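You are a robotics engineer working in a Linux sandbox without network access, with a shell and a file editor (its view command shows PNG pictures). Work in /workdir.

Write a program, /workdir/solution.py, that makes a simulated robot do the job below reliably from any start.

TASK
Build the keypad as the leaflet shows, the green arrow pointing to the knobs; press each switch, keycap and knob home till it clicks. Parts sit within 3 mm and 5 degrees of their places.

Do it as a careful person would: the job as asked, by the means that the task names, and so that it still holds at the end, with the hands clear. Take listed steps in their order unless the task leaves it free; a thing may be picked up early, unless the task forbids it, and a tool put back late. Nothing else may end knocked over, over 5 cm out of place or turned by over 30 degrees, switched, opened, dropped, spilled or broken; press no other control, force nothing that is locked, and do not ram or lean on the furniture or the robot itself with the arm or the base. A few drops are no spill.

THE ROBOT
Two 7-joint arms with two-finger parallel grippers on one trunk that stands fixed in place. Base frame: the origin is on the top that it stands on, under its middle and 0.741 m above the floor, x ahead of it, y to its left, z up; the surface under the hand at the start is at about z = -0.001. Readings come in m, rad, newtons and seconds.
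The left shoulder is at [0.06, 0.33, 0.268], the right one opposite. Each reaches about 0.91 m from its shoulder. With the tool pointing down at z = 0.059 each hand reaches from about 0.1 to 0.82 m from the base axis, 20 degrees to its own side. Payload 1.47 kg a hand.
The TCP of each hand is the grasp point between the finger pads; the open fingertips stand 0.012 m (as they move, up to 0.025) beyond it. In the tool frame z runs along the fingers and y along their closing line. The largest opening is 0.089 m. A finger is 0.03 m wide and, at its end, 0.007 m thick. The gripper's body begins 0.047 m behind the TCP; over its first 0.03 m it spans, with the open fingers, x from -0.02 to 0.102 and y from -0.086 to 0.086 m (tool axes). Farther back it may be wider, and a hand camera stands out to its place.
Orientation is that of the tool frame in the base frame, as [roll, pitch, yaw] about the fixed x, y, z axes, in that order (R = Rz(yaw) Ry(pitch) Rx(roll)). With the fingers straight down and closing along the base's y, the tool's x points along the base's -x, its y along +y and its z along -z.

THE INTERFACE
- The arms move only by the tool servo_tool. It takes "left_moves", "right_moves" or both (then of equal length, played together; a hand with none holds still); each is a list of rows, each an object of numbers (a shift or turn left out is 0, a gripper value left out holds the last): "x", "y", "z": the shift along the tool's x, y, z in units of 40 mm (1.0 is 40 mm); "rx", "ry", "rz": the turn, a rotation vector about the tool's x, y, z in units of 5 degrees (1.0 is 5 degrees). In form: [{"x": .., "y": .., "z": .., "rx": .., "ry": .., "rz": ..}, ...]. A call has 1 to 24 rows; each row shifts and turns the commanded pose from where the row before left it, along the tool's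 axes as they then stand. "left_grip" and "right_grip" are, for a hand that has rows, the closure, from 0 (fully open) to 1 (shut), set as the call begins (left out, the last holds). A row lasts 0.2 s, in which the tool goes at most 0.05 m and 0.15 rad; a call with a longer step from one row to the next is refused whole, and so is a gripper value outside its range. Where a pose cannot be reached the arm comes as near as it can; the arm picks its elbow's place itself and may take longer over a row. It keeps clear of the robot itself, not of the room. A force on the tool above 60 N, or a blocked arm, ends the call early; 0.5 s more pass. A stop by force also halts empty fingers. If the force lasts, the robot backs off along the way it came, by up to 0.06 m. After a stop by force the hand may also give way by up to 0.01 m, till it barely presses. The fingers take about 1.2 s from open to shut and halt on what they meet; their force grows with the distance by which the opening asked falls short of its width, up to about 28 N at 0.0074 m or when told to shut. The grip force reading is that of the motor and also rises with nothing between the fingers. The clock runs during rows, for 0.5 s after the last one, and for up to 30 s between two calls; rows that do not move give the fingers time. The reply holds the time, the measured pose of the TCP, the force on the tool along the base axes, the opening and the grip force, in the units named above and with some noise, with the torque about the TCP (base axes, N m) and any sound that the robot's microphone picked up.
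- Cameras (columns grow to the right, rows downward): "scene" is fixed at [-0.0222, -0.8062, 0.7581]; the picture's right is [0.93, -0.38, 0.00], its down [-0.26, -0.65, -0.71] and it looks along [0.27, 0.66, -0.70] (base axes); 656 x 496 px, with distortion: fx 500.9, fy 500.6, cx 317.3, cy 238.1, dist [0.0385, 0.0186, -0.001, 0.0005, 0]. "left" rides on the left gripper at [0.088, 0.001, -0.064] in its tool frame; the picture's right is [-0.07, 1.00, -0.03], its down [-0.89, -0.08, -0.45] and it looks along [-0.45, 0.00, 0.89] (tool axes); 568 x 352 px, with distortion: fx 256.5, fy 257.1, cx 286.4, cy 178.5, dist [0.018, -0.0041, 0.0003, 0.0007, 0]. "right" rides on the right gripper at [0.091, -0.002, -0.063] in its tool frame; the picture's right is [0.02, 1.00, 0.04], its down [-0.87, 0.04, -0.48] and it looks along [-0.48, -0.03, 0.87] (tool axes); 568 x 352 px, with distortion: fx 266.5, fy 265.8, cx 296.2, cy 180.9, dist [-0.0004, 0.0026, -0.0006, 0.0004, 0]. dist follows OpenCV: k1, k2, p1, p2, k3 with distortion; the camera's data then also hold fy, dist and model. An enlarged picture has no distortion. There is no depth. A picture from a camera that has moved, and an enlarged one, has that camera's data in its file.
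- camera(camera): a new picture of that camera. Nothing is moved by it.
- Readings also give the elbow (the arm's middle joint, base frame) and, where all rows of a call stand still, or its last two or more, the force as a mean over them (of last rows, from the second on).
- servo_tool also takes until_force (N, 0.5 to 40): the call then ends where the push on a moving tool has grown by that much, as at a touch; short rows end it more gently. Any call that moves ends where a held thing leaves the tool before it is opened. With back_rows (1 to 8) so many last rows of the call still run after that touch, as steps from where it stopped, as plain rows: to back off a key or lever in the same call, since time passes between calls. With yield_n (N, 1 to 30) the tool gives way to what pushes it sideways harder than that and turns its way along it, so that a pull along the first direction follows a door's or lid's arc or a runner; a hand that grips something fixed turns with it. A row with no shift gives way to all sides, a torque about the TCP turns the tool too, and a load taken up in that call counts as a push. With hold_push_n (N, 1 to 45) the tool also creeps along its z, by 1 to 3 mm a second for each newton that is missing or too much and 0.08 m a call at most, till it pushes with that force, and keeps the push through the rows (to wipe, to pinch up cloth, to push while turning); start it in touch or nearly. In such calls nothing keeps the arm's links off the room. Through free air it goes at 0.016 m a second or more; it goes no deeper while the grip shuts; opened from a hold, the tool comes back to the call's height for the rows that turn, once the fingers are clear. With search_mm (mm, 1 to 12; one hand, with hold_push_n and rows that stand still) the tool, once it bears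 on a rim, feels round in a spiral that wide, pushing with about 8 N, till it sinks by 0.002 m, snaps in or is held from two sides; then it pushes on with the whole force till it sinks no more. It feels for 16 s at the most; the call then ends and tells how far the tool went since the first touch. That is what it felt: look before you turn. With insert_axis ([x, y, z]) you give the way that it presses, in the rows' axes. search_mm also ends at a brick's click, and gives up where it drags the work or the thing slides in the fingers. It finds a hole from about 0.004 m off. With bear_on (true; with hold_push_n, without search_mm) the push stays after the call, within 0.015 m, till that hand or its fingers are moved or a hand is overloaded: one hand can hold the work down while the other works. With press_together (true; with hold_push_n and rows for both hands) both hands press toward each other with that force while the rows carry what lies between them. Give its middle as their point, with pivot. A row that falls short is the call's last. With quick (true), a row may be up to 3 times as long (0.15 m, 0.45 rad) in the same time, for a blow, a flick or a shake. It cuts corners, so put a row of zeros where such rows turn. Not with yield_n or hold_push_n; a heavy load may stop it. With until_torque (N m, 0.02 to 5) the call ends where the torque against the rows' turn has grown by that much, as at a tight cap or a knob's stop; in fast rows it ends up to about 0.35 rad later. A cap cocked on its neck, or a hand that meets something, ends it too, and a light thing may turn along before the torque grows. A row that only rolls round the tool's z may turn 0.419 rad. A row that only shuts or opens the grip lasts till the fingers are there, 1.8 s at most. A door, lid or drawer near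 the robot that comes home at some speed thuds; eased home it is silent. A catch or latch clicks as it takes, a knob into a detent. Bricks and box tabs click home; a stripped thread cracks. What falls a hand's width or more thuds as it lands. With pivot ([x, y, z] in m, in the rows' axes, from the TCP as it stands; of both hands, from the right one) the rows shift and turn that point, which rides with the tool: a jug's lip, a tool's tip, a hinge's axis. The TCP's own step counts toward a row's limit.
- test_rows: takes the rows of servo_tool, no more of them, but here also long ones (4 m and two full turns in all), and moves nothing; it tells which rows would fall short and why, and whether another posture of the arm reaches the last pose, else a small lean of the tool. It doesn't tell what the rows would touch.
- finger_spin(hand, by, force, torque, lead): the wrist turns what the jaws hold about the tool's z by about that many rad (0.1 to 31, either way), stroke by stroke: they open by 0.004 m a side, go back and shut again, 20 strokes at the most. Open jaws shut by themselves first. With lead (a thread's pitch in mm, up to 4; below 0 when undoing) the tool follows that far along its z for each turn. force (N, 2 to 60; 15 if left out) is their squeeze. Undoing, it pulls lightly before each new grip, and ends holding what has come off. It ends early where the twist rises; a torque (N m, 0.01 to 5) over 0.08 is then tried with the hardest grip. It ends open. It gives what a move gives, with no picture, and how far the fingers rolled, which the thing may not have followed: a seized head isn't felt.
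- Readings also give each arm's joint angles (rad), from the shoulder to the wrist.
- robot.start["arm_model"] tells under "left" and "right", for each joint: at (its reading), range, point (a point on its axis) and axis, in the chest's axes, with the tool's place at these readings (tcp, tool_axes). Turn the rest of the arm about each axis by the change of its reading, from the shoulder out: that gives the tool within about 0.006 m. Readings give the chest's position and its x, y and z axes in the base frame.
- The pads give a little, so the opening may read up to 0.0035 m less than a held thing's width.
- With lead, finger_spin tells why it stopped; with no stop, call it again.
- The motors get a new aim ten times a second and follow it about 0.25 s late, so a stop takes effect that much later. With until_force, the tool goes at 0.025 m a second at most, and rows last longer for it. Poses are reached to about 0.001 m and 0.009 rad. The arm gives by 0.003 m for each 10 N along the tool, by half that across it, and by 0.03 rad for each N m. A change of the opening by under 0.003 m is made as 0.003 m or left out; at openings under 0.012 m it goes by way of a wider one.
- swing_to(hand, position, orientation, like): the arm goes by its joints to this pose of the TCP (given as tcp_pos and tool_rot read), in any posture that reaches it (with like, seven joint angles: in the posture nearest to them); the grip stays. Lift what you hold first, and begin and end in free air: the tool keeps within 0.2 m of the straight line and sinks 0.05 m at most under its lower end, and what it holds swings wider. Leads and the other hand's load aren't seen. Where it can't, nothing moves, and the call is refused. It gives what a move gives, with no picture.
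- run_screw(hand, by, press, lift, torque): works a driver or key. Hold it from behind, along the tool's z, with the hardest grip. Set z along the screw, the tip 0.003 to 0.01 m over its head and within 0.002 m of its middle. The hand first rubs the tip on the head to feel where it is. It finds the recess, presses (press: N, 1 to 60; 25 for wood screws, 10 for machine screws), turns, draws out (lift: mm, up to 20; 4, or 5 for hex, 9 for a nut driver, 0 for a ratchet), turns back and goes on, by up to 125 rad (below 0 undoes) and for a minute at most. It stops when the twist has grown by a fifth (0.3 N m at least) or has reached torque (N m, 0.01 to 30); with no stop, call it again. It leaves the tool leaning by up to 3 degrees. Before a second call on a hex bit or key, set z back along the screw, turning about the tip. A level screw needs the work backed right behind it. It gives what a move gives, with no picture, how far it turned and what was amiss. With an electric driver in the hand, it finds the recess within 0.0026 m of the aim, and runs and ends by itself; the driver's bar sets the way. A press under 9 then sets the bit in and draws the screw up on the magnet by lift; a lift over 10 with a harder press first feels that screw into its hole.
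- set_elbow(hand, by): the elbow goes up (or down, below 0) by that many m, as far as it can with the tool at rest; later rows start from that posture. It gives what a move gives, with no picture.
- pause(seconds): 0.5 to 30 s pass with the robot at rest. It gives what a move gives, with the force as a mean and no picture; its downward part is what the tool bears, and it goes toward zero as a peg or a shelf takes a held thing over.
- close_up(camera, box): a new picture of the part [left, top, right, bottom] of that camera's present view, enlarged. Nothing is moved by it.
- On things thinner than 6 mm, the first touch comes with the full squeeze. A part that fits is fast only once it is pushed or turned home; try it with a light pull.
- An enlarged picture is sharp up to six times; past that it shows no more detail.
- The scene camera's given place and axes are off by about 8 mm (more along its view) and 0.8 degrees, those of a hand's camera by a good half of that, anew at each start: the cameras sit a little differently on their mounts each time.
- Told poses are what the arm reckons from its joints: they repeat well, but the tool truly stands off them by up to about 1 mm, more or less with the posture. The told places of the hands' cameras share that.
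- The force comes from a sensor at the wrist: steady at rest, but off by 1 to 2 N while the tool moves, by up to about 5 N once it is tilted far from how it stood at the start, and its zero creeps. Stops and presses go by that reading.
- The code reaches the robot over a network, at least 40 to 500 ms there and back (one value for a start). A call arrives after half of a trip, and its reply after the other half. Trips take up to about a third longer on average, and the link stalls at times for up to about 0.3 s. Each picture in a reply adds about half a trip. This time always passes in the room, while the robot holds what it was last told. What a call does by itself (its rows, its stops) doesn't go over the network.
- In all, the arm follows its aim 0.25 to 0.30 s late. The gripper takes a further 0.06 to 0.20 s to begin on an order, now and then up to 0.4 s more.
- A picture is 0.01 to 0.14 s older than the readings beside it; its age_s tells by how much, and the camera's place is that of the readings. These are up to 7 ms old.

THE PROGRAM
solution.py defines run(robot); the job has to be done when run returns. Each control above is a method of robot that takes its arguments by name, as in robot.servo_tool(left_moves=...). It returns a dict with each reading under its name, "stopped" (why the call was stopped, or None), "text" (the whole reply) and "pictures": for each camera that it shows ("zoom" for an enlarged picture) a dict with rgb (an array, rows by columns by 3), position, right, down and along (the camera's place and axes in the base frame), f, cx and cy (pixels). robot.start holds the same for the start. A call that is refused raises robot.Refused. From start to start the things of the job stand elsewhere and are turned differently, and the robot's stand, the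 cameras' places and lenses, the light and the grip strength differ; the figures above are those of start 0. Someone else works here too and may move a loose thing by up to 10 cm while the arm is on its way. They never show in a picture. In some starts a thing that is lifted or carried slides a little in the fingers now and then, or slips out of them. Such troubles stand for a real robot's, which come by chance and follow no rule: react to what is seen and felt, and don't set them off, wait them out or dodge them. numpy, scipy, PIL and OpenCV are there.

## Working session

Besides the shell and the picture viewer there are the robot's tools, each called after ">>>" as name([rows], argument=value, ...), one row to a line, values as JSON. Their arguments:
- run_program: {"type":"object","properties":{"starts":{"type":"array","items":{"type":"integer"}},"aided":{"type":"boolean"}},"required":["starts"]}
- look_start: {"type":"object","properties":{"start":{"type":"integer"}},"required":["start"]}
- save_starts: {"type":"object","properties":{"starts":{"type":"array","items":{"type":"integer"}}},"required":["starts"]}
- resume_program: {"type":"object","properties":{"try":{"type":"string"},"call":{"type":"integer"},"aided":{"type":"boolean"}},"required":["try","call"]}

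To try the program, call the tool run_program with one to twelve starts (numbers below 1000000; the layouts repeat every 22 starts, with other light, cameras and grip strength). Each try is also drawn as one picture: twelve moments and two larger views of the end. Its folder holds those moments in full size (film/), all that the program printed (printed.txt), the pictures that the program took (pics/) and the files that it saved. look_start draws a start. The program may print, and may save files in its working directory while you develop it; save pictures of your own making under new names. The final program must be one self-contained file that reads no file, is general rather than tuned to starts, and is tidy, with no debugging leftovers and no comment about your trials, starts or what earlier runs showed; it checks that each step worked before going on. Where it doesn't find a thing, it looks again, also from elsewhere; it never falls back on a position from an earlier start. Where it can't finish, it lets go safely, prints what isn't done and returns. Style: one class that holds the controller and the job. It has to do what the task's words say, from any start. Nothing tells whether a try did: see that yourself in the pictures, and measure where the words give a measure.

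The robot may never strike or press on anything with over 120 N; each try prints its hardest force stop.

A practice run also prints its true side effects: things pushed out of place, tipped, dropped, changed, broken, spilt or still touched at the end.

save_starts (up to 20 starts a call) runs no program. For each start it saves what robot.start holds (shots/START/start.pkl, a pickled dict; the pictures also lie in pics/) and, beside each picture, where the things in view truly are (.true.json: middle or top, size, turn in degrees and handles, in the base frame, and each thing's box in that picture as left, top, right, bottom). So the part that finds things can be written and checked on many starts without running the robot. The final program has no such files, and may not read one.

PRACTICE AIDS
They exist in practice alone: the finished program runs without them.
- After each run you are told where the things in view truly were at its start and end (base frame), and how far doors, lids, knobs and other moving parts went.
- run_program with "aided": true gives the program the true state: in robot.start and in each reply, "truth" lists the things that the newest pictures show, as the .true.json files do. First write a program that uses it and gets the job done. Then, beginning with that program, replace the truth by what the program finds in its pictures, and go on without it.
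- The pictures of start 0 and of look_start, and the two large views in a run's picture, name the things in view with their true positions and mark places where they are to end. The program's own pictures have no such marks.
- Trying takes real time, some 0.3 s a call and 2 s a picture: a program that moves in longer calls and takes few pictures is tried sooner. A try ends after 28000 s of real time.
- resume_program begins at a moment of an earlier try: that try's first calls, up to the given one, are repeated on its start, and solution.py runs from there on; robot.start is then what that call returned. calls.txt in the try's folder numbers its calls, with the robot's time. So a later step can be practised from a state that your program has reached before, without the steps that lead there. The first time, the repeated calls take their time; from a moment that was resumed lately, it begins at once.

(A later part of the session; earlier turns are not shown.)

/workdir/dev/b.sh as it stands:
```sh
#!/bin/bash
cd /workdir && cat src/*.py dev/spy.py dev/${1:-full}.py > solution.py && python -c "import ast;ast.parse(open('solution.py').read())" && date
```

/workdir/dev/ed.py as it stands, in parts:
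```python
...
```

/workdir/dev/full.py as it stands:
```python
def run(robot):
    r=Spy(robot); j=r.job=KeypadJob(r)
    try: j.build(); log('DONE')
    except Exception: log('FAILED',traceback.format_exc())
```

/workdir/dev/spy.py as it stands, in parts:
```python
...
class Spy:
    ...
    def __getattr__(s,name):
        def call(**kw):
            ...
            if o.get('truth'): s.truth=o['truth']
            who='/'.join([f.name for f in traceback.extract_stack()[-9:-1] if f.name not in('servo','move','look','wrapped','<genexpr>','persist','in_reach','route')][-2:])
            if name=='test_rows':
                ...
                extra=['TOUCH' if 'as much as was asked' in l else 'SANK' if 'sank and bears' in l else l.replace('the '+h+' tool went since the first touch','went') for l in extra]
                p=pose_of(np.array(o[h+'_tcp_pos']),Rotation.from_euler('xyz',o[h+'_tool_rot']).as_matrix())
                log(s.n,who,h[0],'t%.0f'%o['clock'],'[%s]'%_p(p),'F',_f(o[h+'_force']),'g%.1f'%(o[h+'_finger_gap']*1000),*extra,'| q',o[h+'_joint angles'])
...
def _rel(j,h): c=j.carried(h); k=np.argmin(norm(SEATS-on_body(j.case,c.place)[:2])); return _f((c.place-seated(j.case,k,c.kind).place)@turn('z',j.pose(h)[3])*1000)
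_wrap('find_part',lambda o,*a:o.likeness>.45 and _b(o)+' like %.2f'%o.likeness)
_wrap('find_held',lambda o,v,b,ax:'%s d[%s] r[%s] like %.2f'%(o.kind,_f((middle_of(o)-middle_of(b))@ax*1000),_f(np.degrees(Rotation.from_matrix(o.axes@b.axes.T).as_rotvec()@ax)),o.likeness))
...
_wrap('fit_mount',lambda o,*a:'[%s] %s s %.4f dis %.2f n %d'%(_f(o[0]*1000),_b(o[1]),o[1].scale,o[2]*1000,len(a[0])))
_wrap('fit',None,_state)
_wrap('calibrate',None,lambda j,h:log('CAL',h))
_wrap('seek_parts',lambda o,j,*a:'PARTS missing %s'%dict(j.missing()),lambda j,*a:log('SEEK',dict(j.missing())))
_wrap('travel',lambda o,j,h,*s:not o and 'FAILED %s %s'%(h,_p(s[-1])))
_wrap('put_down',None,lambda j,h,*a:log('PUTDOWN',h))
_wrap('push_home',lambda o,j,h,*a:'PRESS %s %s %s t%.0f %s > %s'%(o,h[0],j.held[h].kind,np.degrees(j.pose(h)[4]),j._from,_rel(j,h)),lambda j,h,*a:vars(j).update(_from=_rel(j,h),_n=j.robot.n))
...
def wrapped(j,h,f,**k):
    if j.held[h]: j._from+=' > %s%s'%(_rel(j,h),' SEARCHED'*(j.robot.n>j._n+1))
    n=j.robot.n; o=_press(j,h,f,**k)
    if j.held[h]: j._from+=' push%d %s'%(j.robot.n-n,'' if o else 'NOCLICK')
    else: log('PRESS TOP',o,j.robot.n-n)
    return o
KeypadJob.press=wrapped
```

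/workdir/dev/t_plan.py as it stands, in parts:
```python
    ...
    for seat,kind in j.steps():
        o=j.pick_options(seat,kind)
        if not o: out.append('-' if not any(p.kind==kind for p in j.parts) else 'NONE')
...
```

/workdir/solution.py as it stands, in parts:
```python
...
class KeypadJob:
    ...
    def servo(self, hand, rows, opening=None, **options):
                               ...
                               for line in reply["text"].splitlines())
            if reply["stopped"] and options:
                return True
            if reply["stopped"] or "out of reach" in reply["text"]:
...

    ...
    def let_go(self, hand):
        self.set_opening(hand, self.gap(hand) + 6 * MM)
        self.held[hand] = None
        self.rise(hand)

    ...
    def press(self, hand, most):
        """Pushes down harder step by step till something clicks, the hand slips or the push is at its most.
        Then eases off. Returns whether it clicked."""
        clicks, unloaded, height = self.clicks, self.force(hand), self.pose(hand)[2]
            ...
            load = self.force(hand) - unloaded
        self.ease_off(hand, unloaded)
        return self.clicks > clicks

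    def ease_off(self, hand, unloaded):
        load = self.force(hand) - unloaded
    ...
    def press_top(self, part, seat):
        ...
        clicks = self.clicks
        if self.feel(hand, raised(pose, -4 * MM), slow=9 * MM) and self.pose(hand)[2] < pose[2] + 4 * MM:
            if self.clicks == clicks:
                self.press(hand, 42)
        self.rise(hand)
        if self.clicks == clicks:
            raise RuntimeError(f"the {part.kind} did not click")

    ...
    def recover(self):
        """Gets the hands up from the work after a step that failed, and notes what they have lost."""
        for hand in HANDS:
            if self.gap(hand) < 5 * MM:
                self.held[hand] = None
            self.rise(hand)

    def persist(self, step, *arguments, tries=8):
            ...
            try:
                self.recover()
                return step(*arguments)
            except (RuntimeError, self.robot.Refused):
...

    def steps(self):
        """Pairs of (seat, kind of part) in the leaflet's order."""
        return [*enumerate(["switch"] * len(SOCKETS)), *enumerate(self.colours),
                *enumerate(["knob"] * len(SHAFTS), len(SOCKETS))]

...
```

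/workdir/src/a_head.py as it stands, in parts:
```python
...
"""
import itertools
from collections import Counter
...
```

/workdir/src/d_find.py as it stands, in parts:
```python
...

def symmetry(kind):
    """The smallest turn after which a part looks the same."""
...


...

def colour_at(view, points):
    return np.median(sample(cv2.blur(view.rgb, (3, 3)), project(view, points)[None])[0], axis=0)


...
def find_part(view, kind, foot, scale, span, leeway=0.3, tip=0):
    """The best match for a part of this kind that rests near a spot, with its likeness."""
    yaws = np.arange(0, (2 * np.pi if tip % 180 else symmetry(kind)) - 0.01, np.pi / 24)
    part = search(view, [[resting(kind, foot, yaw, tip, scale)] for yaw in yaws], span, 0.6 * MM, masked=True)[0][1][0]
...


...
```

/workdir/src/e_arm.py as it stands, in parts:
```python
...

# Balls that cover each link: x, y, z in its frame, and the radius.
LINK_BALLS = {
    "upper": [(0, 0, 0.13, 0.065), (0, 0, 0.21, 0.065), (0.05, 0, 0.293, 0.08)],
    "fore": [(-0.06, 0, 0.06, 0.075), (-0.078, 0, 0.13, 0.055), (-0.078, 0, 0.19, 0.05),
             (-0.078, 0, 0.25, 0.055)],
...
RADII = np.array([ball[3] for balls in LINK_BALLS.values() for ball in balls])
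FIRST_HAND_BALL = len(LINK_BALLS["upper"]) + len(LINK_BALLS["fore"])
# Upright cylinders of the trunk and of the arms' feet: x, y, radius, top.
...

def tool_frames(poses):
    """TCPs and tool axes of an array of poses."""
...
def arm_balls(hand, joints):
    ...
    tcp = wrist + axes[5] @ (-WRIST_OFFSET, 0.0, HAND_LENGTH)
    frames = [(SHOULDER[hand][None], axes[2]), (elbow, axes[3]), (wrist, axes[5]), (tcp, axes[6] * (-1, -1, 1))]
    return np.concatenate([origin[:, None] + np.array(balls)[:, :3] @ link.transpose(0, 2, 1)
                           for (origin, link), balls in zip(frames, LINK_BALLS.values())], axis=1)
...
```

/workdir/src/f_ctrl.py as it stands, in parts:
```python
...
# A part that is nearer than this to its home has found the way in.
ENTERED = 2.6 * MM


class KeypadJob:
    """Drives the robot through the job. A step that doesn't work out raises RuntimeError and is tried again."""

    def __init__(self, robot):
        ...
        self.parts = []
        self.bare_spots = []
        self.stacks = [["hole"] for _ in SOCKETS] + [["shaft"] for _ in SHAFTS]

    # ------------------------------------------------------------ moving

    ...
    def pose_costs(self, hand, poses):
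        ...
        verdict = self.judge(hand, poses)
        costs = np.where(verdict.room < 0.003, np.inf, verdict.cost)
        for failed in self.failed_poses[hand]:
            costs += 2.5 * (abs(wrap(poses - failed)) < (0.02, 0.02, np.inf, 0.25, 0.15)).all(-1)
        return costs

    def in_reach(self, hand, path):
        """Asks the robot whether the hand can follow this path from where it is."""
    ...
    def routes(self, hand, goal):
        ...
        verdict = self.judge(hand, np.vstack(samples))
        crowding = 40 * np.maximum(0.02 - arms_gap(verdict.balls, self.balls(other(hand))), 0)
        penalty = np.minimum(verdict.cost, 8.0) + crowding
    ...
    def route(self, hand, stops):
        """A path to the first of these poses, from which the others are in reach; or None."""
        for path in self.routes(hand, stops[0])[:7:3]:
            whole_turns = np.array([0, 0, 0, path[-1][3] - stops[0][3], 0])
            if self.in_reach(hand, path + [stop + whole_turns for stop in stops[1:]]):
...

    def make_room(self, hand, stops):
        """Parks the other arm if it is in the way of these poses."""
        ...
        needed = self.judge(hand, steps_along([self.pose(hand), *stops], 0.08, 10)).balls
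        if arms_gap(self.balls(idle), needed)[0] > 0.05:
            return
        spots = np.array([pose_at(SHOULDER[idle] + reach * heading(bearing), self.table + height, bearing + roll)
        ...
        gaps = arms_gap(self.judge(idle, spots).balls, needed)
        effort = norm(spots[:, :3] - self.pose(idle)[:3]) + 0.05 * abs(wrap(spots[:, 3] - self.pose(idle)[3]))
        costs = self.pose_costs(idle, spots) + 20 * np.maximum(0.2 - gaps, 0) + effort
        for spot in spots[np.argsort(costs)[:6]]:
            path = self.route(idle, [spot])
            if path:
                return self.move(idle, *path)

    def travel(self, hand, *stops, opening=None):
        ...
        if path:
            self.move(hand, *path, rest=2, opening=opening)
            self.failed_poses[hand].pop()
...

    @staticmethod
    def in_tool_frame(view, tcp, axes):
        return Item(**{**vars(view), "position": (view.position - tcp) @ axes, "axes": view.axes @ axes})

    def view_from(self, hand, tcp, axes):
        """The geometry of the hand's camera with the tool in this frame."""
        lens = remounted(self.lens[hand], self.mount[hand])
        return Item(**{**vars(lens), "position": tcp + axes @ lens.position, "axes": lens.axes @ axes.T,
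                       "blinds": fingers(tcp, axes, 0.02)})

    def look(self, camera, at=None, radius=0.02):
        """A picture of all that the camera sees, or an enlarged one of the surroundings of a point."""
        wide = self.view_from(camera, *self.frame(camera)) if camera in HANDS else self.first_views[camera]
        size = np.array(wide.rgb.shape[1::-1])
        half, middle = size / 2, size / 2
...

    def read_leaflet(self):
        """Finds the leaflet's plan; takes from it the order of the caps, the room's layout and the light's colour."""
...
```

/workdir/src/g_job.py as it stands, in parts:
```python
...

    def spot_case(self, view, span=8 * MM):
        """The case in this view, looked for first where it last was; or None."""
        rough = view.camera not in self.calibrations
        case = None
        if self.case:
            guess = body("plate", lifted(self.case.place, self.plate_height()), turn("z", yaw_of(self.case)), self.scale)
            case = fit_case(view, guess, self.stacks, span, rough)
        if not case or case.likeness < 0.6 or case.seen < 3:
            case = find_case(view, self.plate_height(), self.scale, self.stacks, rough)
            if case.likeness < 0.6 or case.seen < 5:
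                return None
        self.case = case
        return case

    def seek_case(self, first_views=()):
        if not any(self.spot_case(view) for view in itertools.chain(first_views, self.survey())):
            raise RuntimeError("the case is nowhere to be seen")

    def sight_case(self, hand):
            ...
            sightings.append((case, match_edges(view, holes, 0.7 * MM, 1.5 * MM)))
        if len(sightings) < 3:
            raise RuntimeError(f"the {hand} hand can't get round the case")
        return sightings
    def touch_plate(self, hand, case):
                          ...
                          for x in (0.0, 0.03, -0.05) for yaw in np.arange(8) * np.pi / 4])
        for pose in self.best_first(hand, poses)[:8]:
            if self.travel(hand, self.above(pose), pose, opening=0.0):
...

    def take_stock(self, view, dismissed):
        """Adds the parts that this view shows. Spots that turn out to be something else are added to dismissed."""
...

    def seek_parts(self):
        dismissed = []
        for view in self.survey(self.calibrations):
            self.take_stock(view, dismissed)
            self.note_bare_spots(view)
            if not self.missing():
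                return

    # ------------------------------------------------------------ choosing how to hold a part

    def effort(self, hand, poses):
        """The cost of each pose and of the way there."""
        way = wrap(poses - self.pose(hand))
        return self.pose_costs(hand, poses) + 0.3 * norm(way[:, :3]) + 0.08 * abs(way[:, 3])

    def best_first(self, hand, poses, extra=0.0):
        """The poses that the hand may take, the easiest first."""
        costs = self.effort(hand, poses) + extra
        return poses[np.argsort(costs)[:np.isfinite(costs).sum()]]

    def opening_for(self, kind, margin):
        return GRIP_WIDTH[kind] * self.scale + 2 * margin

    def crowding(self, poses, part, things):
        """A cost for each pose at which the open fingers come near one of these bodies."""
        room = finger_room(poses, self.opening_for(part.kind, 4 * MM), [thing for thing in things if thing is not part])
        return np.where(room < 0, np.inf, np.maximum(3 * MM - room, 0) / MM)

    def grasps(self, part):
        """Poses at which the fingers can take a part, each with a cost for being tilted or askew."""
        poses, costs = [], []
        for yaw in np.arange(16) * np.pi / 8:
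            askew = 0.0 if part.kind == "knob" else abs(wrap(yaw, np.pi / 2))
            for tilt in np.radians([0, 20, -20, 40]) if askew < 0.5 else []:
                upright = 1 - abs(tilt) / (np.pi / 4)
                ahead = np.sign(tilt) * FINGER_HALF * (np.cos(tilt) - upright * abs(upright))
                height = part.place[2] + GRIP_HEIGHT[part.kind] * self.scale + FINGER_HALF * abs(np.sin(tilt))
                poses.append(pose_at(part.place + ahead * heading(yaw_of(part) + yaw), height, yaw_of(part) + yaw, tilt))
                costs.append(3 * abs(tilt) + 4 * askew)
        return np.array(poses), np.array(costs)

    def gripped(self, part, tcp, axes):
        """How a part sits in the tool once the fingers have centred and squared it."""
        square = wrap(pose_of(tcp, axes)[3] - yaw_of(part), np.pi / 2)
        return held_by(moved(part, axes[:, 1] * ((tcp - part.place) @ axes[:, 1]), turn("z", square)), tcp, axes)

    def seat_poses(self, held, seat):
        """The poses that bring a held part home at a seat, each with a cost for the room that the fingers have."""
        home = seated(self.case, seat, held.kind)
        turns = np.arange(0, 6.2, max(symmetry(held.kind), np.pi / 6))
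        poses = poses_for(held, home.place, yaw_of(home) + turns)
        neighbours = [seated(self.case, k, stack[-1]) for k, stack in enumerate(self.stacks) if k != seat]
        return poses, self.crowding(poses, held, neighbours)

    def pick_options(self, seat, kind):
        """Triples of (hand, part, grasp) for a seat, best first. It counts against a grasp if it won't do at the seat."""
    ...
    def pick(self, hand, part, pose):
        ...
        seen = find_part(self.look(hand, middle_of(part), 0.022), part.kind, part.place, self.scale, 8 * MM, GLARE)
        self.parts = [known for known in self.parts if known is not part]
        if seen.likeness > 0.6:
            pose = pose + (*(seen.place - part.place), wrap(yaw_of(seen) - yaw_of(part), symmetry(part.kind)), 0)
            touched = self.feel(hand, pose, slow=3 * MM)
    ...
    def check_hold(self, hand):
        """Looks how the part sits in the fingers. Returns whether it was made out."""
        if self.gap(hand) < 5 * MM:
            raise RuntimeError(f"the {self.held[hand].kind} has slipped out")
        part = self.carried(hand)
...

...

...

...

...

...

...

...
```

```bash
cd /workdir && cat > /tmp/e2.py <<'E'
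exec(open('/workdir/dev/ed.py').read())
# ---- arm
sub('e_arm','''LINK_BALLS = {
''','''LINK_BALLS = {
    "shoulder": [(0, 0.065, 0, 0.058), (0, 0.06, 0.08, 0.055)],
''','''# Balls that cover each link: x, y, z in its frame, and the radius.''','''# Balls that cover each link of the right arm: x, y, z in its frame, and the radius. The left arm is its mirror image.''',
'len(LINK_BALLS["upper"]) + len(LINK_BALLS["fore"])','sum(len(LINK_BALLS[link]) for link in ("shoulder", "upper", "fore"))\nFINGER_BALLS = 2',
'''    frames = [(SHOULDER[hand][None], axes[2]), (elbow, axes[3]), (wrist, axes[5]), (tcp, axes[6] * (-1, -1, 1))]
    return np.concatenate([origin[:, None] + np.array(balls)[:, :3] @ link.transpose(0, 2, 1)''',
'''    frames = [(SHOULDER[hand][None], axes[1]), (SHOULDER[hand][None], axes[2]), (elbow, axes[3]), (wrist, axes[5]),
              (tcp, axes[6] * (-1, -1, 1))]
    mirror = (1, JOINT_SIGNS[hand][0], 1)
    return np.concatenate([origin[:, None] + (np.array(balls)[:, :3] * mirror) @ link.transpose(0, 2, 1)''')
# ---- controller
sub('f_ctrl','''ENTERED = 2.6 * MM
''','''ENTERED = 2.6 * MM
# The hand tips a fallen part by this much before it sets it down; the part drops the rest of the way onto its foot.
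RIGHTING = np.radians(80)
''',
'''A step that doesn't work out raises RuntimeError and is tried again."""''','''

    A step that doesn't work out raises RuntimeError and is tried again. A search in vain raises LookupError.
    """''','the job. \n','the job.\n',
'''        self.bare_spots = []
''','''        self.bare_spots = []
        self.trace = None
        self.vain_searches = 0
''',
'''        costs = np.where(verdict.room < 0.003, np.inf, verdict.cost)
''','''        costs = np.where(verdict.room < 0.003, np.inf, verdict.cost)
        if self.calibrations:
            outside = abs(on_body(self.case, verdict.balls)) - (*CASE_HALF, 0.02)
            costs[(norm(np.maximum(outside, 0)) < RADII)[:, :-FINGER_BALLS].any(1)] = np.inf
''',
'''        for path in self.routes(hand, stops[0])[:7:3]:
''','''        paths = self.routes(hand, stops[0])
        other_way_round = [path for path in paths if path[-1][3] != paths[0][-1][3]]
        for path in paths[:4:3] + other_way_round[:1]:
''',
'''        if arms_gap(self.balls(idle), needed)[0] > 0.05:
''','''        gap = arms_gap(self.balls(idle), needed)[0]
        if gap > 0.05:
''',
'''        costs = self.pose_costs(idle, spots) + 20 * np.maximum(0.2 - gaps, 0) + effort
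        for spot in spots[np.argsort(costs)[:6]]:
            path = self.route(idle, [spot])
            if path:
                return self.move(idle, *path)
''','''        crowding = np.where(gaps > gap + 0.01, 20 * np.maximum(0.2 - gaps, 0) + 40 * np.maximum(0.05 - gaps, 0), np.inf)
        for spot in self.best_first(idle, spots, crowding)[:6]:
            path = self.route(idle, [spot])
            if path:
                return self.follow(idle, path)
''',
'''        effort = norm(spots[:, :3] - self.pose(idle)[:3]) + 0.05 * abs(wrap(spots[:, 3] - self.pose(idle)[3]))
''','',
'self.move(hand, *path, rest=2, opening=opening)','self.follow(hand, path, opening)',
'''    def make_room(''','''    def follow(self, hand, path, opening=None):
        """Goes along a path and comes to rest. Long turns of the wrist let the elbow sag, so it is lifted again."""
        self.move(hand, *path, rest=2, opening=opening)
        upright = self.judge(hand, self.pose(hand)).balls
        sag = (upright - self.balls(hand))[0, :FIRST_HAND_BALL, 2].max()
        if sag > 0.035:
            with contextlib.suppress(self.robot.Refused):
                self.readings.update(self.robot.set_elbow(hand=hand, by=round(float(sag), 3)))

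    def make_room(''',
'''    def in_reach(''','''    def effort(self, hand, poses):
        """The cost of each pose and of the way there."""
        way = wrap(poses - self.pose(hand))
        return self.pose_costs(hand, poses) + 0.3 * norm(way[:, :3]) + 0.08 * abs(way[:, 3])

    def best_first(self, hand, poses, extra=0.0):
        """The poses that the hand may take, the easiest first."""
        costs = self.effort(hand, poses) + extra
        return poses[np.argsort(costs)[:np.isfinite(costs).sum()]]

    def in_reach(''')
redef('g_job','effort',''); redef('g_job','best_first','')
sub('a_head','import itertools','import contextlib\nimport itertools')
redef('f_ctrl','read_leaflet','''
    def look_around(self):
        """Yields sets of views: those of the start, then new ones as the hands turn round where they are."""
        yield list(self.first_views.values())
        starts = {hand: self.pose(hand) for hand in HANDS}
        for roll in np.radians([60, 120, 180, 240, -60, -120, -180, -240]):
            for hand, start in starts.items():
                path = [start, start + (0, 0, 0.02, roll, 0)]
                if self.in_reach(hand, path):
                    self.move(hand, *path, rest=2)
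                    views = [self.look(hand), self.look("scene")]
                    yield views
                    self.move(hand, *path[::-1])

    def read_leaflet(self):
        """Finds the leaflet's plan; takes from it the order of the caps, the room's layout and the light's colour."""
        for views in self.look_around():
            panels = [find_panel(self.look(glimpse.view.camera, radius=0.09,
                                           at=on_level(glimpse.view, glimpse.corners.mean(0), PANEL_PLACE[2])))
                      for glimpse in filter(None, map(find_panel, views))]
            panels = sorted(filter(None, panels), key=lambda panel: panel.misfit)
            if panels:
                self.colours = panels[0].colours
                grey = np.mean([panel.grey for panel in panels], axis=0)
                self.white = grey / grey.mean()
                self.leaflet = locate_leaflet(panels)
                self.walls = likely_walls(self.leaflet, np.vstack([self.balls(hand) for hand in HANDS]))
                return
        raise LookupError("the leaflet is nowhere to be seen")
''')
sub('f_ctrl','''                    views = [self.look(hand), self.look("scene")]
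                    yield views
''','''                    yield [self.look(hand), self.look("scene")]
''')
redef('f_ctrl','survey','''
    def survey(self, hands=HANDS, focus=None):
        """Yields views from one place after another, each showing what has so far been seen least.

        The surroundings of the focus come first, and from several sides.
        """
        grid = np.array(list(itertools.product(np.arange(-0.62, 0.64, 0.04), np.arange(-0.54, 0.15, 0.04), [0])))
        cells = lifted(self.leaflet.origin + grid @ self.leaflet.axes.T, self.table)
        interest = np.exp(-0.5 * norm((grid[:, :2] - (0, -0.18)) / (0.3, 0.17)) ** 2) * (cells[:, 0] > -0.03)
        if focus is not None:
            interest += 500 * np.exp(-0.5 * (norm((cells - focus)[:, :2]) / 0.07) ** 2)
        spots, sights = [], []
        for hand in hands:
            poses = np.array([pose_at(SHOULDER[hand] + reach * heading(bearing), self.table + 0.2, bearing + roll)
                              for reach, bearing, roll in self.random.uniform((0.22, -1.7, -2.4), (0.6, 1.7, 2.4), (400, 3))])
            for pose in poses[self.pose_costs(hand, poses) < 0.5][:100]:
                spots.append((hand, pose))
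                sights.append(self.sight(self.view_from(hand, *next(zip(*tool_frames(pose)))), cells))
        for _ in range(min(len(spots), 16)):
            best = np.argmax(sights @ interest)
            sights.pop(best)
            hand, pose = spots.pop(best)
            if self.travel(hand, pose, opening=None if self.held[hand] else 0.0):
                view = self.look(hand)
                interest[self.sight(view, cells)] *= 0.12
                yield view
''')
# ---- job
redef('g_job','spot_case','''
    def spot_case(self, view, span=8 * MM):
        """The case in this view, or None. It takes less to believe that it is still where it was than that it is elsewhere."""
        rough = view.camera not in self.calibrations
        if self.case:
            guess = body("plate", lifted(self.case.place, self.plate_height()), turn("z", yaw_of(self.case)), self.scale)
            case = fit_case(view, guess, self.stacks, span, rough)
            if case.seen >= 3 and case.likeness > (0.45 if case_shift(guess, case) < 2 * MM else 0.6):
                self.case = case
                return case
        case = find_case(view, self.plate_height(), self.scale, self.stacks, rough)
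        if case.likeness < 0.68 or case.seen < 5 or self.sight(view, in_room(case, lifted(SEATS, 0))).sum() < 3:
            return None
        self.case = case
        return case
''')
sub('d_find','''def colour_at(''','''def case_shift(before, after):
    return norm(in_room(after, lifted(SEATS, 0)) - in_room(before, lifted(SEATS, 0))).max()


def colour_at(''')
sub('g_job','norm(in_room(found, lifted(SEATS, 0)) - in_room(before, lifted(SEATS, 0))).max()','case_shift(before, found)',
'''        if not any(self.spot_case(view) for view in itertools.chain(first_views, self.survey())):
            raise RuntimeError("the case is nowhere to be seen")
''','''        views = itertools.chain(first_views, self.survey(focus=self.case and self.case.place), self.survey())
        if not any(self.spot_case(view) for view in views):
            raise LookupError("the case is nowhere to be seen")
''',
'''        if len(sightings) < 3:
''','''        if not sightings:
            self.seek_case()
        if len(sightings) < 3:
''')
redef('g_job','take_stock','''
    def spots_on_table(self, view):
        """Pairs of (place, how far off it may be) where the view shows something small on the table."""
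        spots = small_things(view, self.table + 8 * MM)
        beside = (abs(on_body(self.case, spots)[:, :2]) > CASE_HALF + (8 * MM if self.trace is None else -5 * MM)).any(1)
        if self.trace is None:
            beside &= ~hidden(view.position, spots, [self.case_block()])
        for spot in spots[beside]:
            if all(norm(spot - middle_of(part)) > (20 * MM if self.trace is None else 6 * MM) for part in self.parts):
                yield lifted(spot, self.table), 18 * MM

    def spots_on_case(self):
        """Pairs of (place, how far off it may be) that cover where a part may have fallen on the case."""
        for seat, stack in enumerate(self.stacks):
            fitting = {"hole": ["switch"], "shaft": ["knob"], "switch": COLOURS}.get(stack[-1], [])
            for kind in set(fitting) & set(self.missing()):
                home = seated(self.case, seat, kind).place
                if norm((home - self.trace)[:2]) < 0.04:
                    yield home + MM * UP, 2 * MM
        for tile in itertools.product((-0.052, 0, 0.052), (-0.024, 0.024), [0]):
            yield in_room(self.case, tile), 28 * MM

    def take_stock(self, view, spots, dismissed):
        """Adds the parts that the view shows at these spots. Spots that show none are added to dismissed."""
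        zoom = None
        for spot, span in spots:
            middle = spot + 8 * MM * UP
            if (not self.missing() or not self.sight(view, middle[None])[0]
                    or sum(norm(spot - known) < 10 * MM for known in dismissed) > 2):
                continue
            if not zoom or not in_picture(zoom, project(zoom, middle + lifted(SQUARE, 0) * max(span, 18 * MM))).all():
                zoom = self.look(view.camera, middle, span + 0.018)
            known = [thing for thing in self.parts + assembly(self.case, self.stacks)[1:]
                     if thing.shape.solids and norm(thing.place - spot) < span + 0.04]
            zoom.blinds = view.blinds + known + [moved(self.case_block(), -0.2 * MM * UP)] * int(spot[2] < self.table + MM)
            part = identify(zoom, self.missing(), spot, self.scale, span)
            if part.likeness > 0.66 and all(norm(middle_of(part) - middle_of(thing)) > 9 * MM or thing.kind == "shaft"
                                            for thing in known):
                self.parts.append(part)
            else:
                dismissed.append(spot)
''')
redef('g_job','seek_parts','''
    def seek_parts(self):
        """Looks for the missing parts, first of all near the trace: the place where one was last known to be."""
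        views = self.survey(self.calibrations, self.trace)
        if self.trace is not None:
            nearest = min(self.calibrations, key=lambda hand: norm(self.pose(hand)[:3] - self.trace))
            views = itertools.chain([self.look(nearest)], views)
        dismissed = []
        for view in views:
            self.take_stock(view, self.spots_on_table(view), dismissed)
            if self.trace is not None:
                self.take_stock(view, self.spots_on_case(), dismissed)
            self.note_bare_spots(view)
            if not self.missing():
                self.trace = None
                return
        self.vain_searches += 1
        if self.vain_searches > 2:
            raise LookupError("nowhere to be seen: " + ", ".join(self.missing().elements()))
''')
redef('g_job','crowding','''
    def crowding(self, poses, part, things):
        """A cost for each pose at which the fingers come near one of these bodies, open or on the part."""
        things = [thing for thing in things if thing is not part]
        wide, close = (finger_room(poses, self.opening_for(part.kind, margin), things) for margin in (4 * MM, -MM))
        return np.where(wide < 0, np.inf, np.maximum(3 * MM - wide, 0) / MM) + 3 * (close < 0)
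''')
redef('g_job','grasps','''
    def grasps(self, part):
        """Poses at which the fingers can take a standing part, each with a cost for being tilted, askew or off its middle."""
        for yaw in np.arange(16) * np.pi / 8:
            askew = 0.0 if part.kind == "knob" else abs(wrap(yaw, np.pi / 2))
            for tilt, ahead in [(0, 0), (0, 7), (0, -7), (20, 9.5), (-20, -9.5), (40, 11.3)] if askew < 0.5 else []:
                pose = low_pose(part.place + GRIP_HEIGHT[part.kind] * self.scale * UP, yaw_of(part) + yaw, tilt, ahead)
                yield pose, 3 * abs(pose[4]) + 4 * askew + 1.5 * bool(ahead and not tilt)

    @staticmethod
    def righting_grasps(part):
        """Poses at which the fingers can take a fallen part, with their costs.

        A tilted hand can right it; a straight one can only carry it to where there is more room.
        """
        for quarter in range(4):
            ways = [(0, 0, 5.0), (0, 7, 6.0), (0, -7, 6.0)]
            if quarter == 0 or part.tip == 180:
                ways += [(-25, 0, 0.0), (-14, 0, 0.8), (-25, -6, 1.5)]
            if quarter == 2 or part.tip == 180:
                ways += [(55, 10, 2.0)]
            for tilt, ahead, cost in ways:
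                yield low_pose(foot_of(part) + 1.5 * MM * UP, yaw_of(part) + quarter * np.pi / 2, tilt, ahead), cost
''')
sub('e_arm','''def tool_frames(''','''def low_pose(point, yaw, tilt, ahead):
    """The pose, tilted by so many degrees, whose fingertips reach down to a point's level so many mm ahead of it."""
    tilt = np.radians(tilt)
    return pose_at(point + ahead * MM * heading(yaw), point[2] + FINGER_HALF * abs(np.sin(tilt)), yaw, tilt)


def tool_frames(''')
redef('g_job','gripped','''
    @staticmethod
    def gripped(part, tcp, axes):
        """How a part sits in the tool once the fingers have centred and squared it.

        A fallen part is reckoned to be tipped by just as much as this grasp can make good.
        """
        yaw, tilt = pose_of(tcp, axes)[3:]
        spin = turn("z", wrap(yaw - yaw_of(part), np.pi / 2))
        if part.tip:
            spin = turn("z", yaw) @ turn("y", -np.sign(round(tilt, 1)) * RIGHTING) @ part.axes.T
        middle = middle_of(part)
        return held_by(moved(part, axes[:, 1] * ((tcp - middle) @ axes[:, 1]), spin, middle), tcp, axes)
''')
redef('g_job','pick_options','''
    def pick_options(self, parts, seat=None):
        """Triples of (hand, part, grasp), best first. It counts against a grasp if it won't do at the seat."""
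        options = []
        for part in parts:
            poses, costs = map(np.array, zip(*(self.righting_grasps if part.tip else self.grasps)(part)))
            near = [thing for thing in self.parts + assembly(self.case, self.stacks) if norm(thing.place - part.place) < 0.07]
            costs += self.crowding(poses, part, near + [self.case_block()])
            ends = [] if seat is None else [self.seat_poses(self.gripped(part, *frame), seat) for frame in zip(*tool_frames(poses))]
            for hand in self.calibrations:
                total = costs + self.effort(hand, poses)
                if ends:
                    seat_poses, seat_costs = map(np.concatenate, zip(*ends))
                    total += np.minimum((self.pose_costs(hand, seat_poses) + seat_costs).reshape(len(poses), -1).min(1), 2.5)
                options += [(cost, hand, part, pose) for cost, pose in zip(total, poses) if np.isfinite(cost)]
        return [option[1:] for option in sorted(options, key=lambda option: option[0])]
''')
redef('g_job','fetch','''
    def fetch(self, parts, seat=None):
        """Picks up one of these parts. Returns the hand that holds it."""
        for hand, part, pose in self.pick_options(parts, seat)[:12]:
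            if self.travel(hand, self.above(pose), pose, opening=self.opening_for(part.kind, 4 * MM)):
                self.pick(hand, part, pose)
                return hand
        raise RuntimeError("the part is not in sight and in reach")
''')
redef('g_job','pick','''
    def lose_track(self, part):
        self.parts = [known for known in self.parts if known is not part]
        self.trace = part.place

    def pick(self, hand, part, pose):
        """Takes the part, over which the hand hovers, with the fingertips at this pose."""
        view = self.look(hand, middle_of(part), 0.022)
        seen = find_part(view, part.kind, foot_of(part), self.scale, 8 * MM, GLARE, part.tip)
        twist = wrap(yaw_of(seen) - yaw_of(part), symmetry(part.kind, part.tip))
        self.lose_track(part)
        if seen.likeness < (0.45 if part.tip else 0.6) or abs(twist) > np.radians(30):
            raise RuntimeError(f"the {part.kind} does not lie as it was seen")
        pose = pose + (*(foot_of(seen) - foot_of(part)), twist, 0)
        touched = self.feel(hand, pose, slow=3 * MM)
        if self.pose(hand)[2] < pose[2] + 2.5 * MM:
            pose[2] = self.pose(hand)[2] + MM if touched else pose[2]
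            self.settle(hand, pose, (1.5 * MM, 1.5 * MM, 0.6 * MM))
            self.set_opening(hand, 0.0)
            if abs(self.gap(hand) - self.opening_for(part.kind, 0)) < (6 * MM if part.tip else 2.5 * MM):
                self.held[hand], self.trace = self.gripped(seen, *self.frame(hand)), None
                self.bare_spots.append(seen.place)
                return self.rise(hand)
            self.set_opening(hand, max(self.opening_for(part.kind, 4 * MM), self.gap(hand) + 5 * MM))
        self.failed_poses[hand].append(pose)
        raise RuntimeError(f"the {part.kind} could not be taken where it was seen")
''')
redef('d_find','symmetry','''
def symmetry(kind, tip=0):
    """The smallest turn about the vertical after which a part looks the same."""
    if tip % 180 or kind == "green" and not tip:
        return 2 * np.pi
    return np.radians(15) if kind == "knob" else np.pi / 2
''')
sub('d_find','(2 * np.pi if tip % 180 else symmetry(kind)) - 0.01','symmetry(kind, tip) - 0.01')
redef('g_job','put_down','''
    def put_down(self, hand):
        """Stands the held part on a bare spot of the table where it is easy to take again, square to the case if it can."""
        held = self.held[hand]
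        spots = lifted(self.bare_spots[-300:], self.table)
        free = (abs(on_body(self.case, spots)[:, :2]) > CASE_HALF + 0.04).any(1)
        for part in self.parts:
            free &= norm(spots - part.place) > 0.042
        turns = np.tile(np.arange(4) * np.pi / 2, len(spots))
        poses = poses_for(held, np.repeat(spots, 4, 0), yaw_of(self.case) + turns)
        poses[:, 2] = np.maximum(poses[:, 2], self.table + FINGER_HALF * abs(np.sin(poses[:, 4])))
        handy = sum(np.minimum(self.pose_costs(one, poses * (1, 1, 1, 1, 0)), 1).reshape(-1, 4).mean(1)
                    for one in self.calibrations)
        for pose in self.best_first(hand, poses, np.repeat(np.where(free, handy, np.inf), 4) + 0.5 * (turns > 0))[:10]:
            lookout = self.above(np.r_[pose[:4], min(pose[4], np.radians(20))])
            if not self.travel(hand, lookout, self.above(pose), pose):
                continue
            if is_bare(self.look_past(hand), lifted(pose, self.table)[None])[0]:
                self.move(hand, self.above(pose))
                self.feel(hand, raised(pose, -8 * MM), slow=16 * MM)
                if self.pose(hand)[2] < pose[2] + 8 * MM:
                    self.shift(hand, MM * UP)
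                    self.trace = pose[:3]
                    return self.let_go(hand)
                self.rise(hand)
            self.failed_poses[hand].append(pose)
        raise RuntimeError(f"there is no room to put the {held.kind} down")
''')
sub('g_job','''            hand = next((hand for hand in HANDS if self.held[hand]), None) or self.fetch(seat, kind)
''','''            hand = self.busy_hand() or self.fetch(self.candidates(kind), seat)
''',
'''        self.parts = [known for known in self.parts if known is not part]
        self.sight_seat(hand)
''','''        self.lose_track(part)
        self.sight_seat(hand)
''',
'''            raise RuntimeError(f"the {part.kind} did not click")
''','''            raise RuntimeError(f"the {part.kind} did not click")
        self.trace = None

    def busy_hand(self):
        return next((hand for hand in HANDS if self.held[hand]), None)

    def candidates(self, kind):
        """The loose parts of a kind. One that has fallen on the case is taken first."""
        parts = [part for part in self.parts if part.kind == kind]
        return [part for part in parts if part.place[2] > self.table + 0.01] or parts

    def tidy_up(self):
        """Finds the parts whose places aren't known and stands up those that have fallen over."""
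        for _ in range(6):
            hand = self.busy_hand()
            if hand and not self.held[hand].tip:
                return
            if not hand:
                while self.missing():
                    self.seek_parts()
                fallen = [part for part in self.parts if part.tip]
                if not fallen:
                    return
                hand = self.fetch(fallen)
            self.put_down(hand)
        raise RuntimeError("a part will not stand up")
''',
'''                standing = seated(self.case, seat, kind)
''','''                standing = seated(self.case, seat, kind)
                self.parts.append(standing)
''',
'''        standing = next((part''','''        self.tidy_up()
        standing = next((part''',
'''            if self.gap(hand) < 5 * MM:
                self.held[hand] = None
''','''            if self.held[hand] and self.gap(hand) < 5 * MM:
                self.held[hand], self.trace = None, self.pose(hand)[:3]
''','tries=8','tries=10')
redef('g_job','build','''
    def build(self):
        self.read_leaflet()
        self.persist(self.seek_case, [self.first_views[hand] for hand in HANDS], tries=3)
        for hand in sorted(HANDS, key=lambda hand: norm(SHOULDER[hand] - self.case.place)):
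            with contextlib.suppress(RuntimeError):
                self.persist(self.calibrate, hand, tries=4)
        if not self.calibrations:
            raise RuntimeError("neither hand could measure the case")
        for seat, kind in self.steps():
            self.persist(lambda: kind in self.stacks[seat] or self.fit(seat, kind))
''')
E
python /tmp/e2.py && dev/b.sh && grep -h "left the tool" runs/017_start*/calls.txt | head -3; tail -3 runs/017_start66/calls.txt
```

```text
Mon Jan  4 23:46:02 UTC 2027
1327 1158.5 s close_up
1328 1158.7 s close_up
1329 1158.8 s close_up
```

```bash
cd /workdir && cat > /tmp/e3.py <<'E'
exec(open('/workdir/dev/ed.py').read())
sub('f_ctrl','''            if reply["stopped"] and options:
''','''            if self.held[hand] and (self.gap(hand) < 5 * MM or "left the tool" in (reply["stopped"] or "")):
                self.held[hand], self.trace = None, self.pose(hand)[:3]
                raise RuntimeError(f"a part slipped out of the {hand} hand")
            if reply["stopped"] and options:
''')
sub('g_job','''        if self.gap(hand) < 5 * MM:
            raise RuntimeError(f"the {self.held[hand].kind} has slipped out")
''','',
'''        self.set_opening(hand, self.gap(hand) + 6 * MM)
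        self.held[hand] = None
''','''        self.held[hand] = None
        self.set_opening(hand, self.gap(hand) + 6 * MM)
''',
'''            self.held[hand] = None
            if self.clicks == clicks:
''','''            if self.clicks == clicks:
''',
'''        if self.feel(hand, raised(pose, -4 * MM), slow=9 * MM) and self.pose(hand)[2] < pose[2] + 4 * MM:
            if self.clicks == clicks:
                self.press(hand, 42)
        self.rise(hand)
        if self.clicks == clicks:
''','''        touched = self.feel(hand, raised(pose, -4 * MM), slow=9 * MM)
        proud = self.pose(hand)[2] - pose[2] if touched else np.inf
        push = self.press(hand, 42) if self.clicks == clicks and proud < 4 * MM else 0.0
        self.rise(hand)
        # A part that is down and bears the hardest push has clicked before.
        if self.clicks == clicks and (push < 35 or proud > 1.2 * MM):
''',
'''        Then eases off. Returns whether it clicked."""''','''
        Then eases off. Returns the last push.
        """''',
'''        self.ease_off(hand, unloaded)
        return self.clicks > clicks

''','''        self.ease_off(hand, unloaded)
        return load[2]

''',
'''                self.recover()
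''','''                for hand in HANDS:
                    self.rise(hand)
''',
'''    def persist(self, step, *arguments, tries=10):
''','''    def persist(self, step, *arguments, tries=10):
        """Tries a step till it works, each time with the hands up from the work."""
''',
'''self.fit(seat, kind))''','''self.fit(seat, kind))

    def inspect(self):
        """Looks at the finished keypad till each cap and knob has been seen in its seat, the right way round."""
        doubtful = {seat: stack[-1] for seat, stack in enumerate(self.stacks)}
        for view in itertools.islice(self.survey(self.calibrations, self.case.place), 3):
            for seat, kind in list(doubtful.items()) if self.spot_case(view) else []:
                home = seated(self.case, seat, kind)
                seen = find_part(self.look(view.camera, middle_of(home)), kind, home.place, self.scale, 3 * MM, GLARE)
                if seen.likeness > 0.5 and self.sits_in(seen, seat):
                    del doubtful[seat]
            if not doubtful:
                return
        raise RuntimeError("not seen in their seats: " + ", ".join(doubtful.values()))

    def withdraw(self, hand):
        """Sets down what the hand still holds and lifts it clear of the work."""
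        with contextlib.suppress(RuntimeError, self.robot.Refused):
            if self.held[hand]:
                self.persist(self.put_down, hand, tries=1)
        with contextlib.suppress(RuntimeError, self.robot.Refused):
            if self.held[hand]:
                self.feel(hand, raised(self.pose(hand), self.table - self.pose(hand)[2]), slow=0.08)
                self.let_go(hand)
            self.move(hand, raised(self.pose(hand), max(self.table + 0.18 - self.pose(hand)[2], 0)))

    def work(self):
        try:
            self.build()
            self.persist(self.inspect, tries=2)
        except (RuntimeError, LookupError, self.robot.Refused) as trouble:
            undone = [f"{kind} in seat {seat + 1}" for seat, kind in self.steps() if kind not in self.stacks[seat]]
            print(f"Stopped: {trouble}. Not fitted: {', '.join(undone) or 'nothing'}.")
        else:
            print("The keypad is built.")
        for hand in HANDS:
            self.withdraw(hand)


def run(robot):
    KeypadJob(robot).work()
''','*enumerate(self.colours),','*enumerate(self.colours or ["keycap"] * len(SOCKETS)),')
sub('dev/spy.py',"n=j.robot.n; o=_press(j,h,f,**k)","n=j.robot.n; c=j.clicks; r=_press(j,h,f,**k); o=j.clicks>c","""o,j.robot.n-n)
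    return o""","""o,j.robot.n-n)
    return r""",
"_wrap('find_part',lambda o,*a:o.likeness>.45 and _b(o)+' like %.2f'%o.likeness)","_wrap('find_part',lambda o,*a:(o.likeness>.5 or len(a)>5 and a[5]==GLARE) and _b(o)+' like %.2f'%o.likeness)",
"_wrap('fit',None,_state)","_wrap('fit',None,_state)\n_wrap('inspect',lambda *a:'OK')",
"'persist','in_reach','route')","'persist','in_reach','route','follow','<lambda>')",
"                p=pose_of(","                if name=='set_elbow': extra=['ELBOW',kw['by'],s.job.readings[h+'_elbow'],o[h+'_elbow']]+extra\n                p=pose_of(")
open('/workdir/dev/full.py','w').write('''def run(robot):
    r=Spy(robot); j=r.job=KeypadJob(r)
    try: j.work(); log('DONE' if all(k in j.stacks[s] for s,k in j.steps()) else 'GAVE UP')
    except Exception: log('FAILED',traceback.format_exc())
''')
E
python /tmp/e3.py; cat > dev/sab.py <<'E'
# saboteur: drops parts on purpose to practise the recovery
def drop(j,h,tilt,z=None):
    p=j.pose(h); p[4]=np.radians(tilt); p=j.above(p)
    if z: p[2]+=z
    if np.isfinite(j.pose_costs(h,p[None])[0]) and j.in_reach(h,[j.pose(h),p]): j.move(h,p)
    log('SABOTAGE',j.held[h].kind,_p(j.pose(h))); j.held[h]=None; j.trace=j.pose(h)[:3]
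    j.set_opening(h,.04); p[4]=0; j.move(h,j.above(p),opening=0.0,rest=2)
_rg=KeypadJob.righting_grasps
def prelude(j):
    rng=np.random.default_rng(int(abs(j.case.place[0])*1e7))
    j.persist(j.tidy_up)
    for kind,inv in (('switch',0),(rng.choice(COLOURS),1),('knob',1),('switch',1)):
        h=j.persist(lambda:j.fetch(j.candidates(kind))); drop(j,h,rng.uniform(45,70),-.02)
        if inv:
            while j.missing(): j.seek_parts()
            f=[p for p in j.parts if p.tip]
            if f:
                KeypadJob.righting_grasps=staticmethod(lambda p:_rg(moved(p,spin=turn('z',np.pi),about=middle_of(p))))
                try: log('SABOTAGE invert'); j.put_down(j.fetch(f))
                except RuntimeError as e: log('sabotage failed',e)
                KeypadJob.righting_grasps=staticmethod(_rg)
        j.persist(j.tidy_up); log('SABOTAGE mended',j.robot.n)
_tidy=KeypadJob.fit
def fit(j,*a):
    if not vars(j).get('_pre'): j._pre=1; prelude(j)
    return _tidy(j,*a)
KeypadJob.fit=fit
E
cat dev/sab.py dev/full.py > dev/sabfull.py; dev/b.sh sabfull; python -m pyflakes solution.py 2>&1 | head; sed -i "s/o=j.pick_options(seat,kind)/o=j.pick_options(j.candidates(kind),seat)/" dev/t_plan.py; timeout 500 python dev/t_plan.py
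```

```text
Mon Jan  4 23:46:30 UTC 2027
python3.13: No module named pyflakes
0 [ 0.093 -0.158] r l l r l(0.0,1.5) l(0.0,1.1) - r l l lt-20 l(0.0,1.5) l(0.0,1.1) rt-20 lt20 lt20(0.1,1.1) 3.6s
1 [0.219 0.15 ] r r l r r r l r r r rt-20 r r(0.9,0.0) r r - 4.0s
2 [0.181 0.074] l l l l r l r l r r l r l r r - 4.0s
3 [0.196 0.063] r r r l r l r l r l r l l r r - 4.1s
4 [ 0.36  -0.145] l l l l l r r r l l r r l r l - 3.9s
5 [ 0.232 -0.102] r r r r l l r(0.8,0.0) l l l r l r r l - 4.1s
6 [0.339 0.11 ] l r l l r l(0.8,0.0) l(1.3,0.0) r l r r l r r r - 4.2s
7 [0.136 0.03 ] l l l lt-20 r(0.8,1.3) lt-20(0.2,1.3) lt-20(1.7,0.6) l l r l l(0.0,1.1) r(0.0,1.3) r(0.0,1.0) r - 4.0s
8 [ 0.321 -0.002] r r l l l r l(0.7,0.0) r l(1.8,0.0) l r r l r l - 4.0s
9 [ 0.27 -0.06] l l l l lt-20 l(1.7,0.0) l(1.8,0.0) l r r(0.7,0.0) l r - r l l 4.2s
10 [ 0.301 -0.034] l l r l r r l(1.7,0.0) l l l r r r l(1.0,0.0) r - 3.8s
11 [ 0.215 -0.036] l l r r r l r l l l r l l l(0.8,0.0) l - 4.1s
12 [ 0.299 -0.094] l l l r r r l(0.9,0.0) r l(1.6,0.0) l rt-20 l l l l(1.5,0.0) - 3.9s
13 [ 0.34 -0.14] l l l l l l r r l r l r l(0.7,0.0) r r - 4.0s
14 [ 0.329 -0.045] r l l l l r r l r l l l l(0.9,0.0) l l - 3.9s
15 [ 0.226 -0.04 ] l l l r l(0.7,0.0) r(0.9,0.0) r(1.7,0.0) r r r r r(1.6,0.0) l l r(1.1,0.0) - 4.0s
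16 [0.295 0.119] r l r r l l r(1.2,0.0) r r l l r rt-20 r r - 4.0s
17 [ 0.346 -0.093] l l l l l r l(1.2,0.0) l r l r l l lt-20 l - 3.8s
18 [0.158 0.055] l r r rt-20 r(0.4,0.8) - - r r r l(0.0,1.0) l r(1.7,0.0) r r r 2.7s
19 [ 0.226 -0.092] l l l l l l l(0.8,0.0) l(0.7,0.0) r l l l(1.1,0.0) r r l(1.1,0.0) - 4.0s
20 [0.509 0.046] r r r l l r(0.7,0.0) r(0.8,0.0) r l(0.7,0.0) l r r r r r - 3.8s
21 [0.353 0.035] r l r r r r l r r l r r r r r - 3.8s
```

```bash
cd /workdir && python - <<'E'
exec(open('dev/lib.py').read())
for i in (1,2,13): print([(t['name'],t['centre']) for t in truth(i) if 'switch' not in t['name'] and 'keycap' not in t['name']], [len(json.load(open(f))['things']) for f in glob.glob(f'/workdir/shots/{i%22}/pics/*.true.json')])
E
```

```text
[('keypad case', [0.219, 0.15, 0.009]), ('brass knob', [0.27, -0.107, -0.001])] [16, 16, 16]
[('keypad case', [0.181, 0.074, 0.016]), ('brass knob', [0.463, -0.277, 0.006])] [16, 16, 16]
[('keypad case', [0.34, -0.14, 0.013]), ('brass knob', [0.297, -0.288, 0.003])] [16, 16, 16]
```

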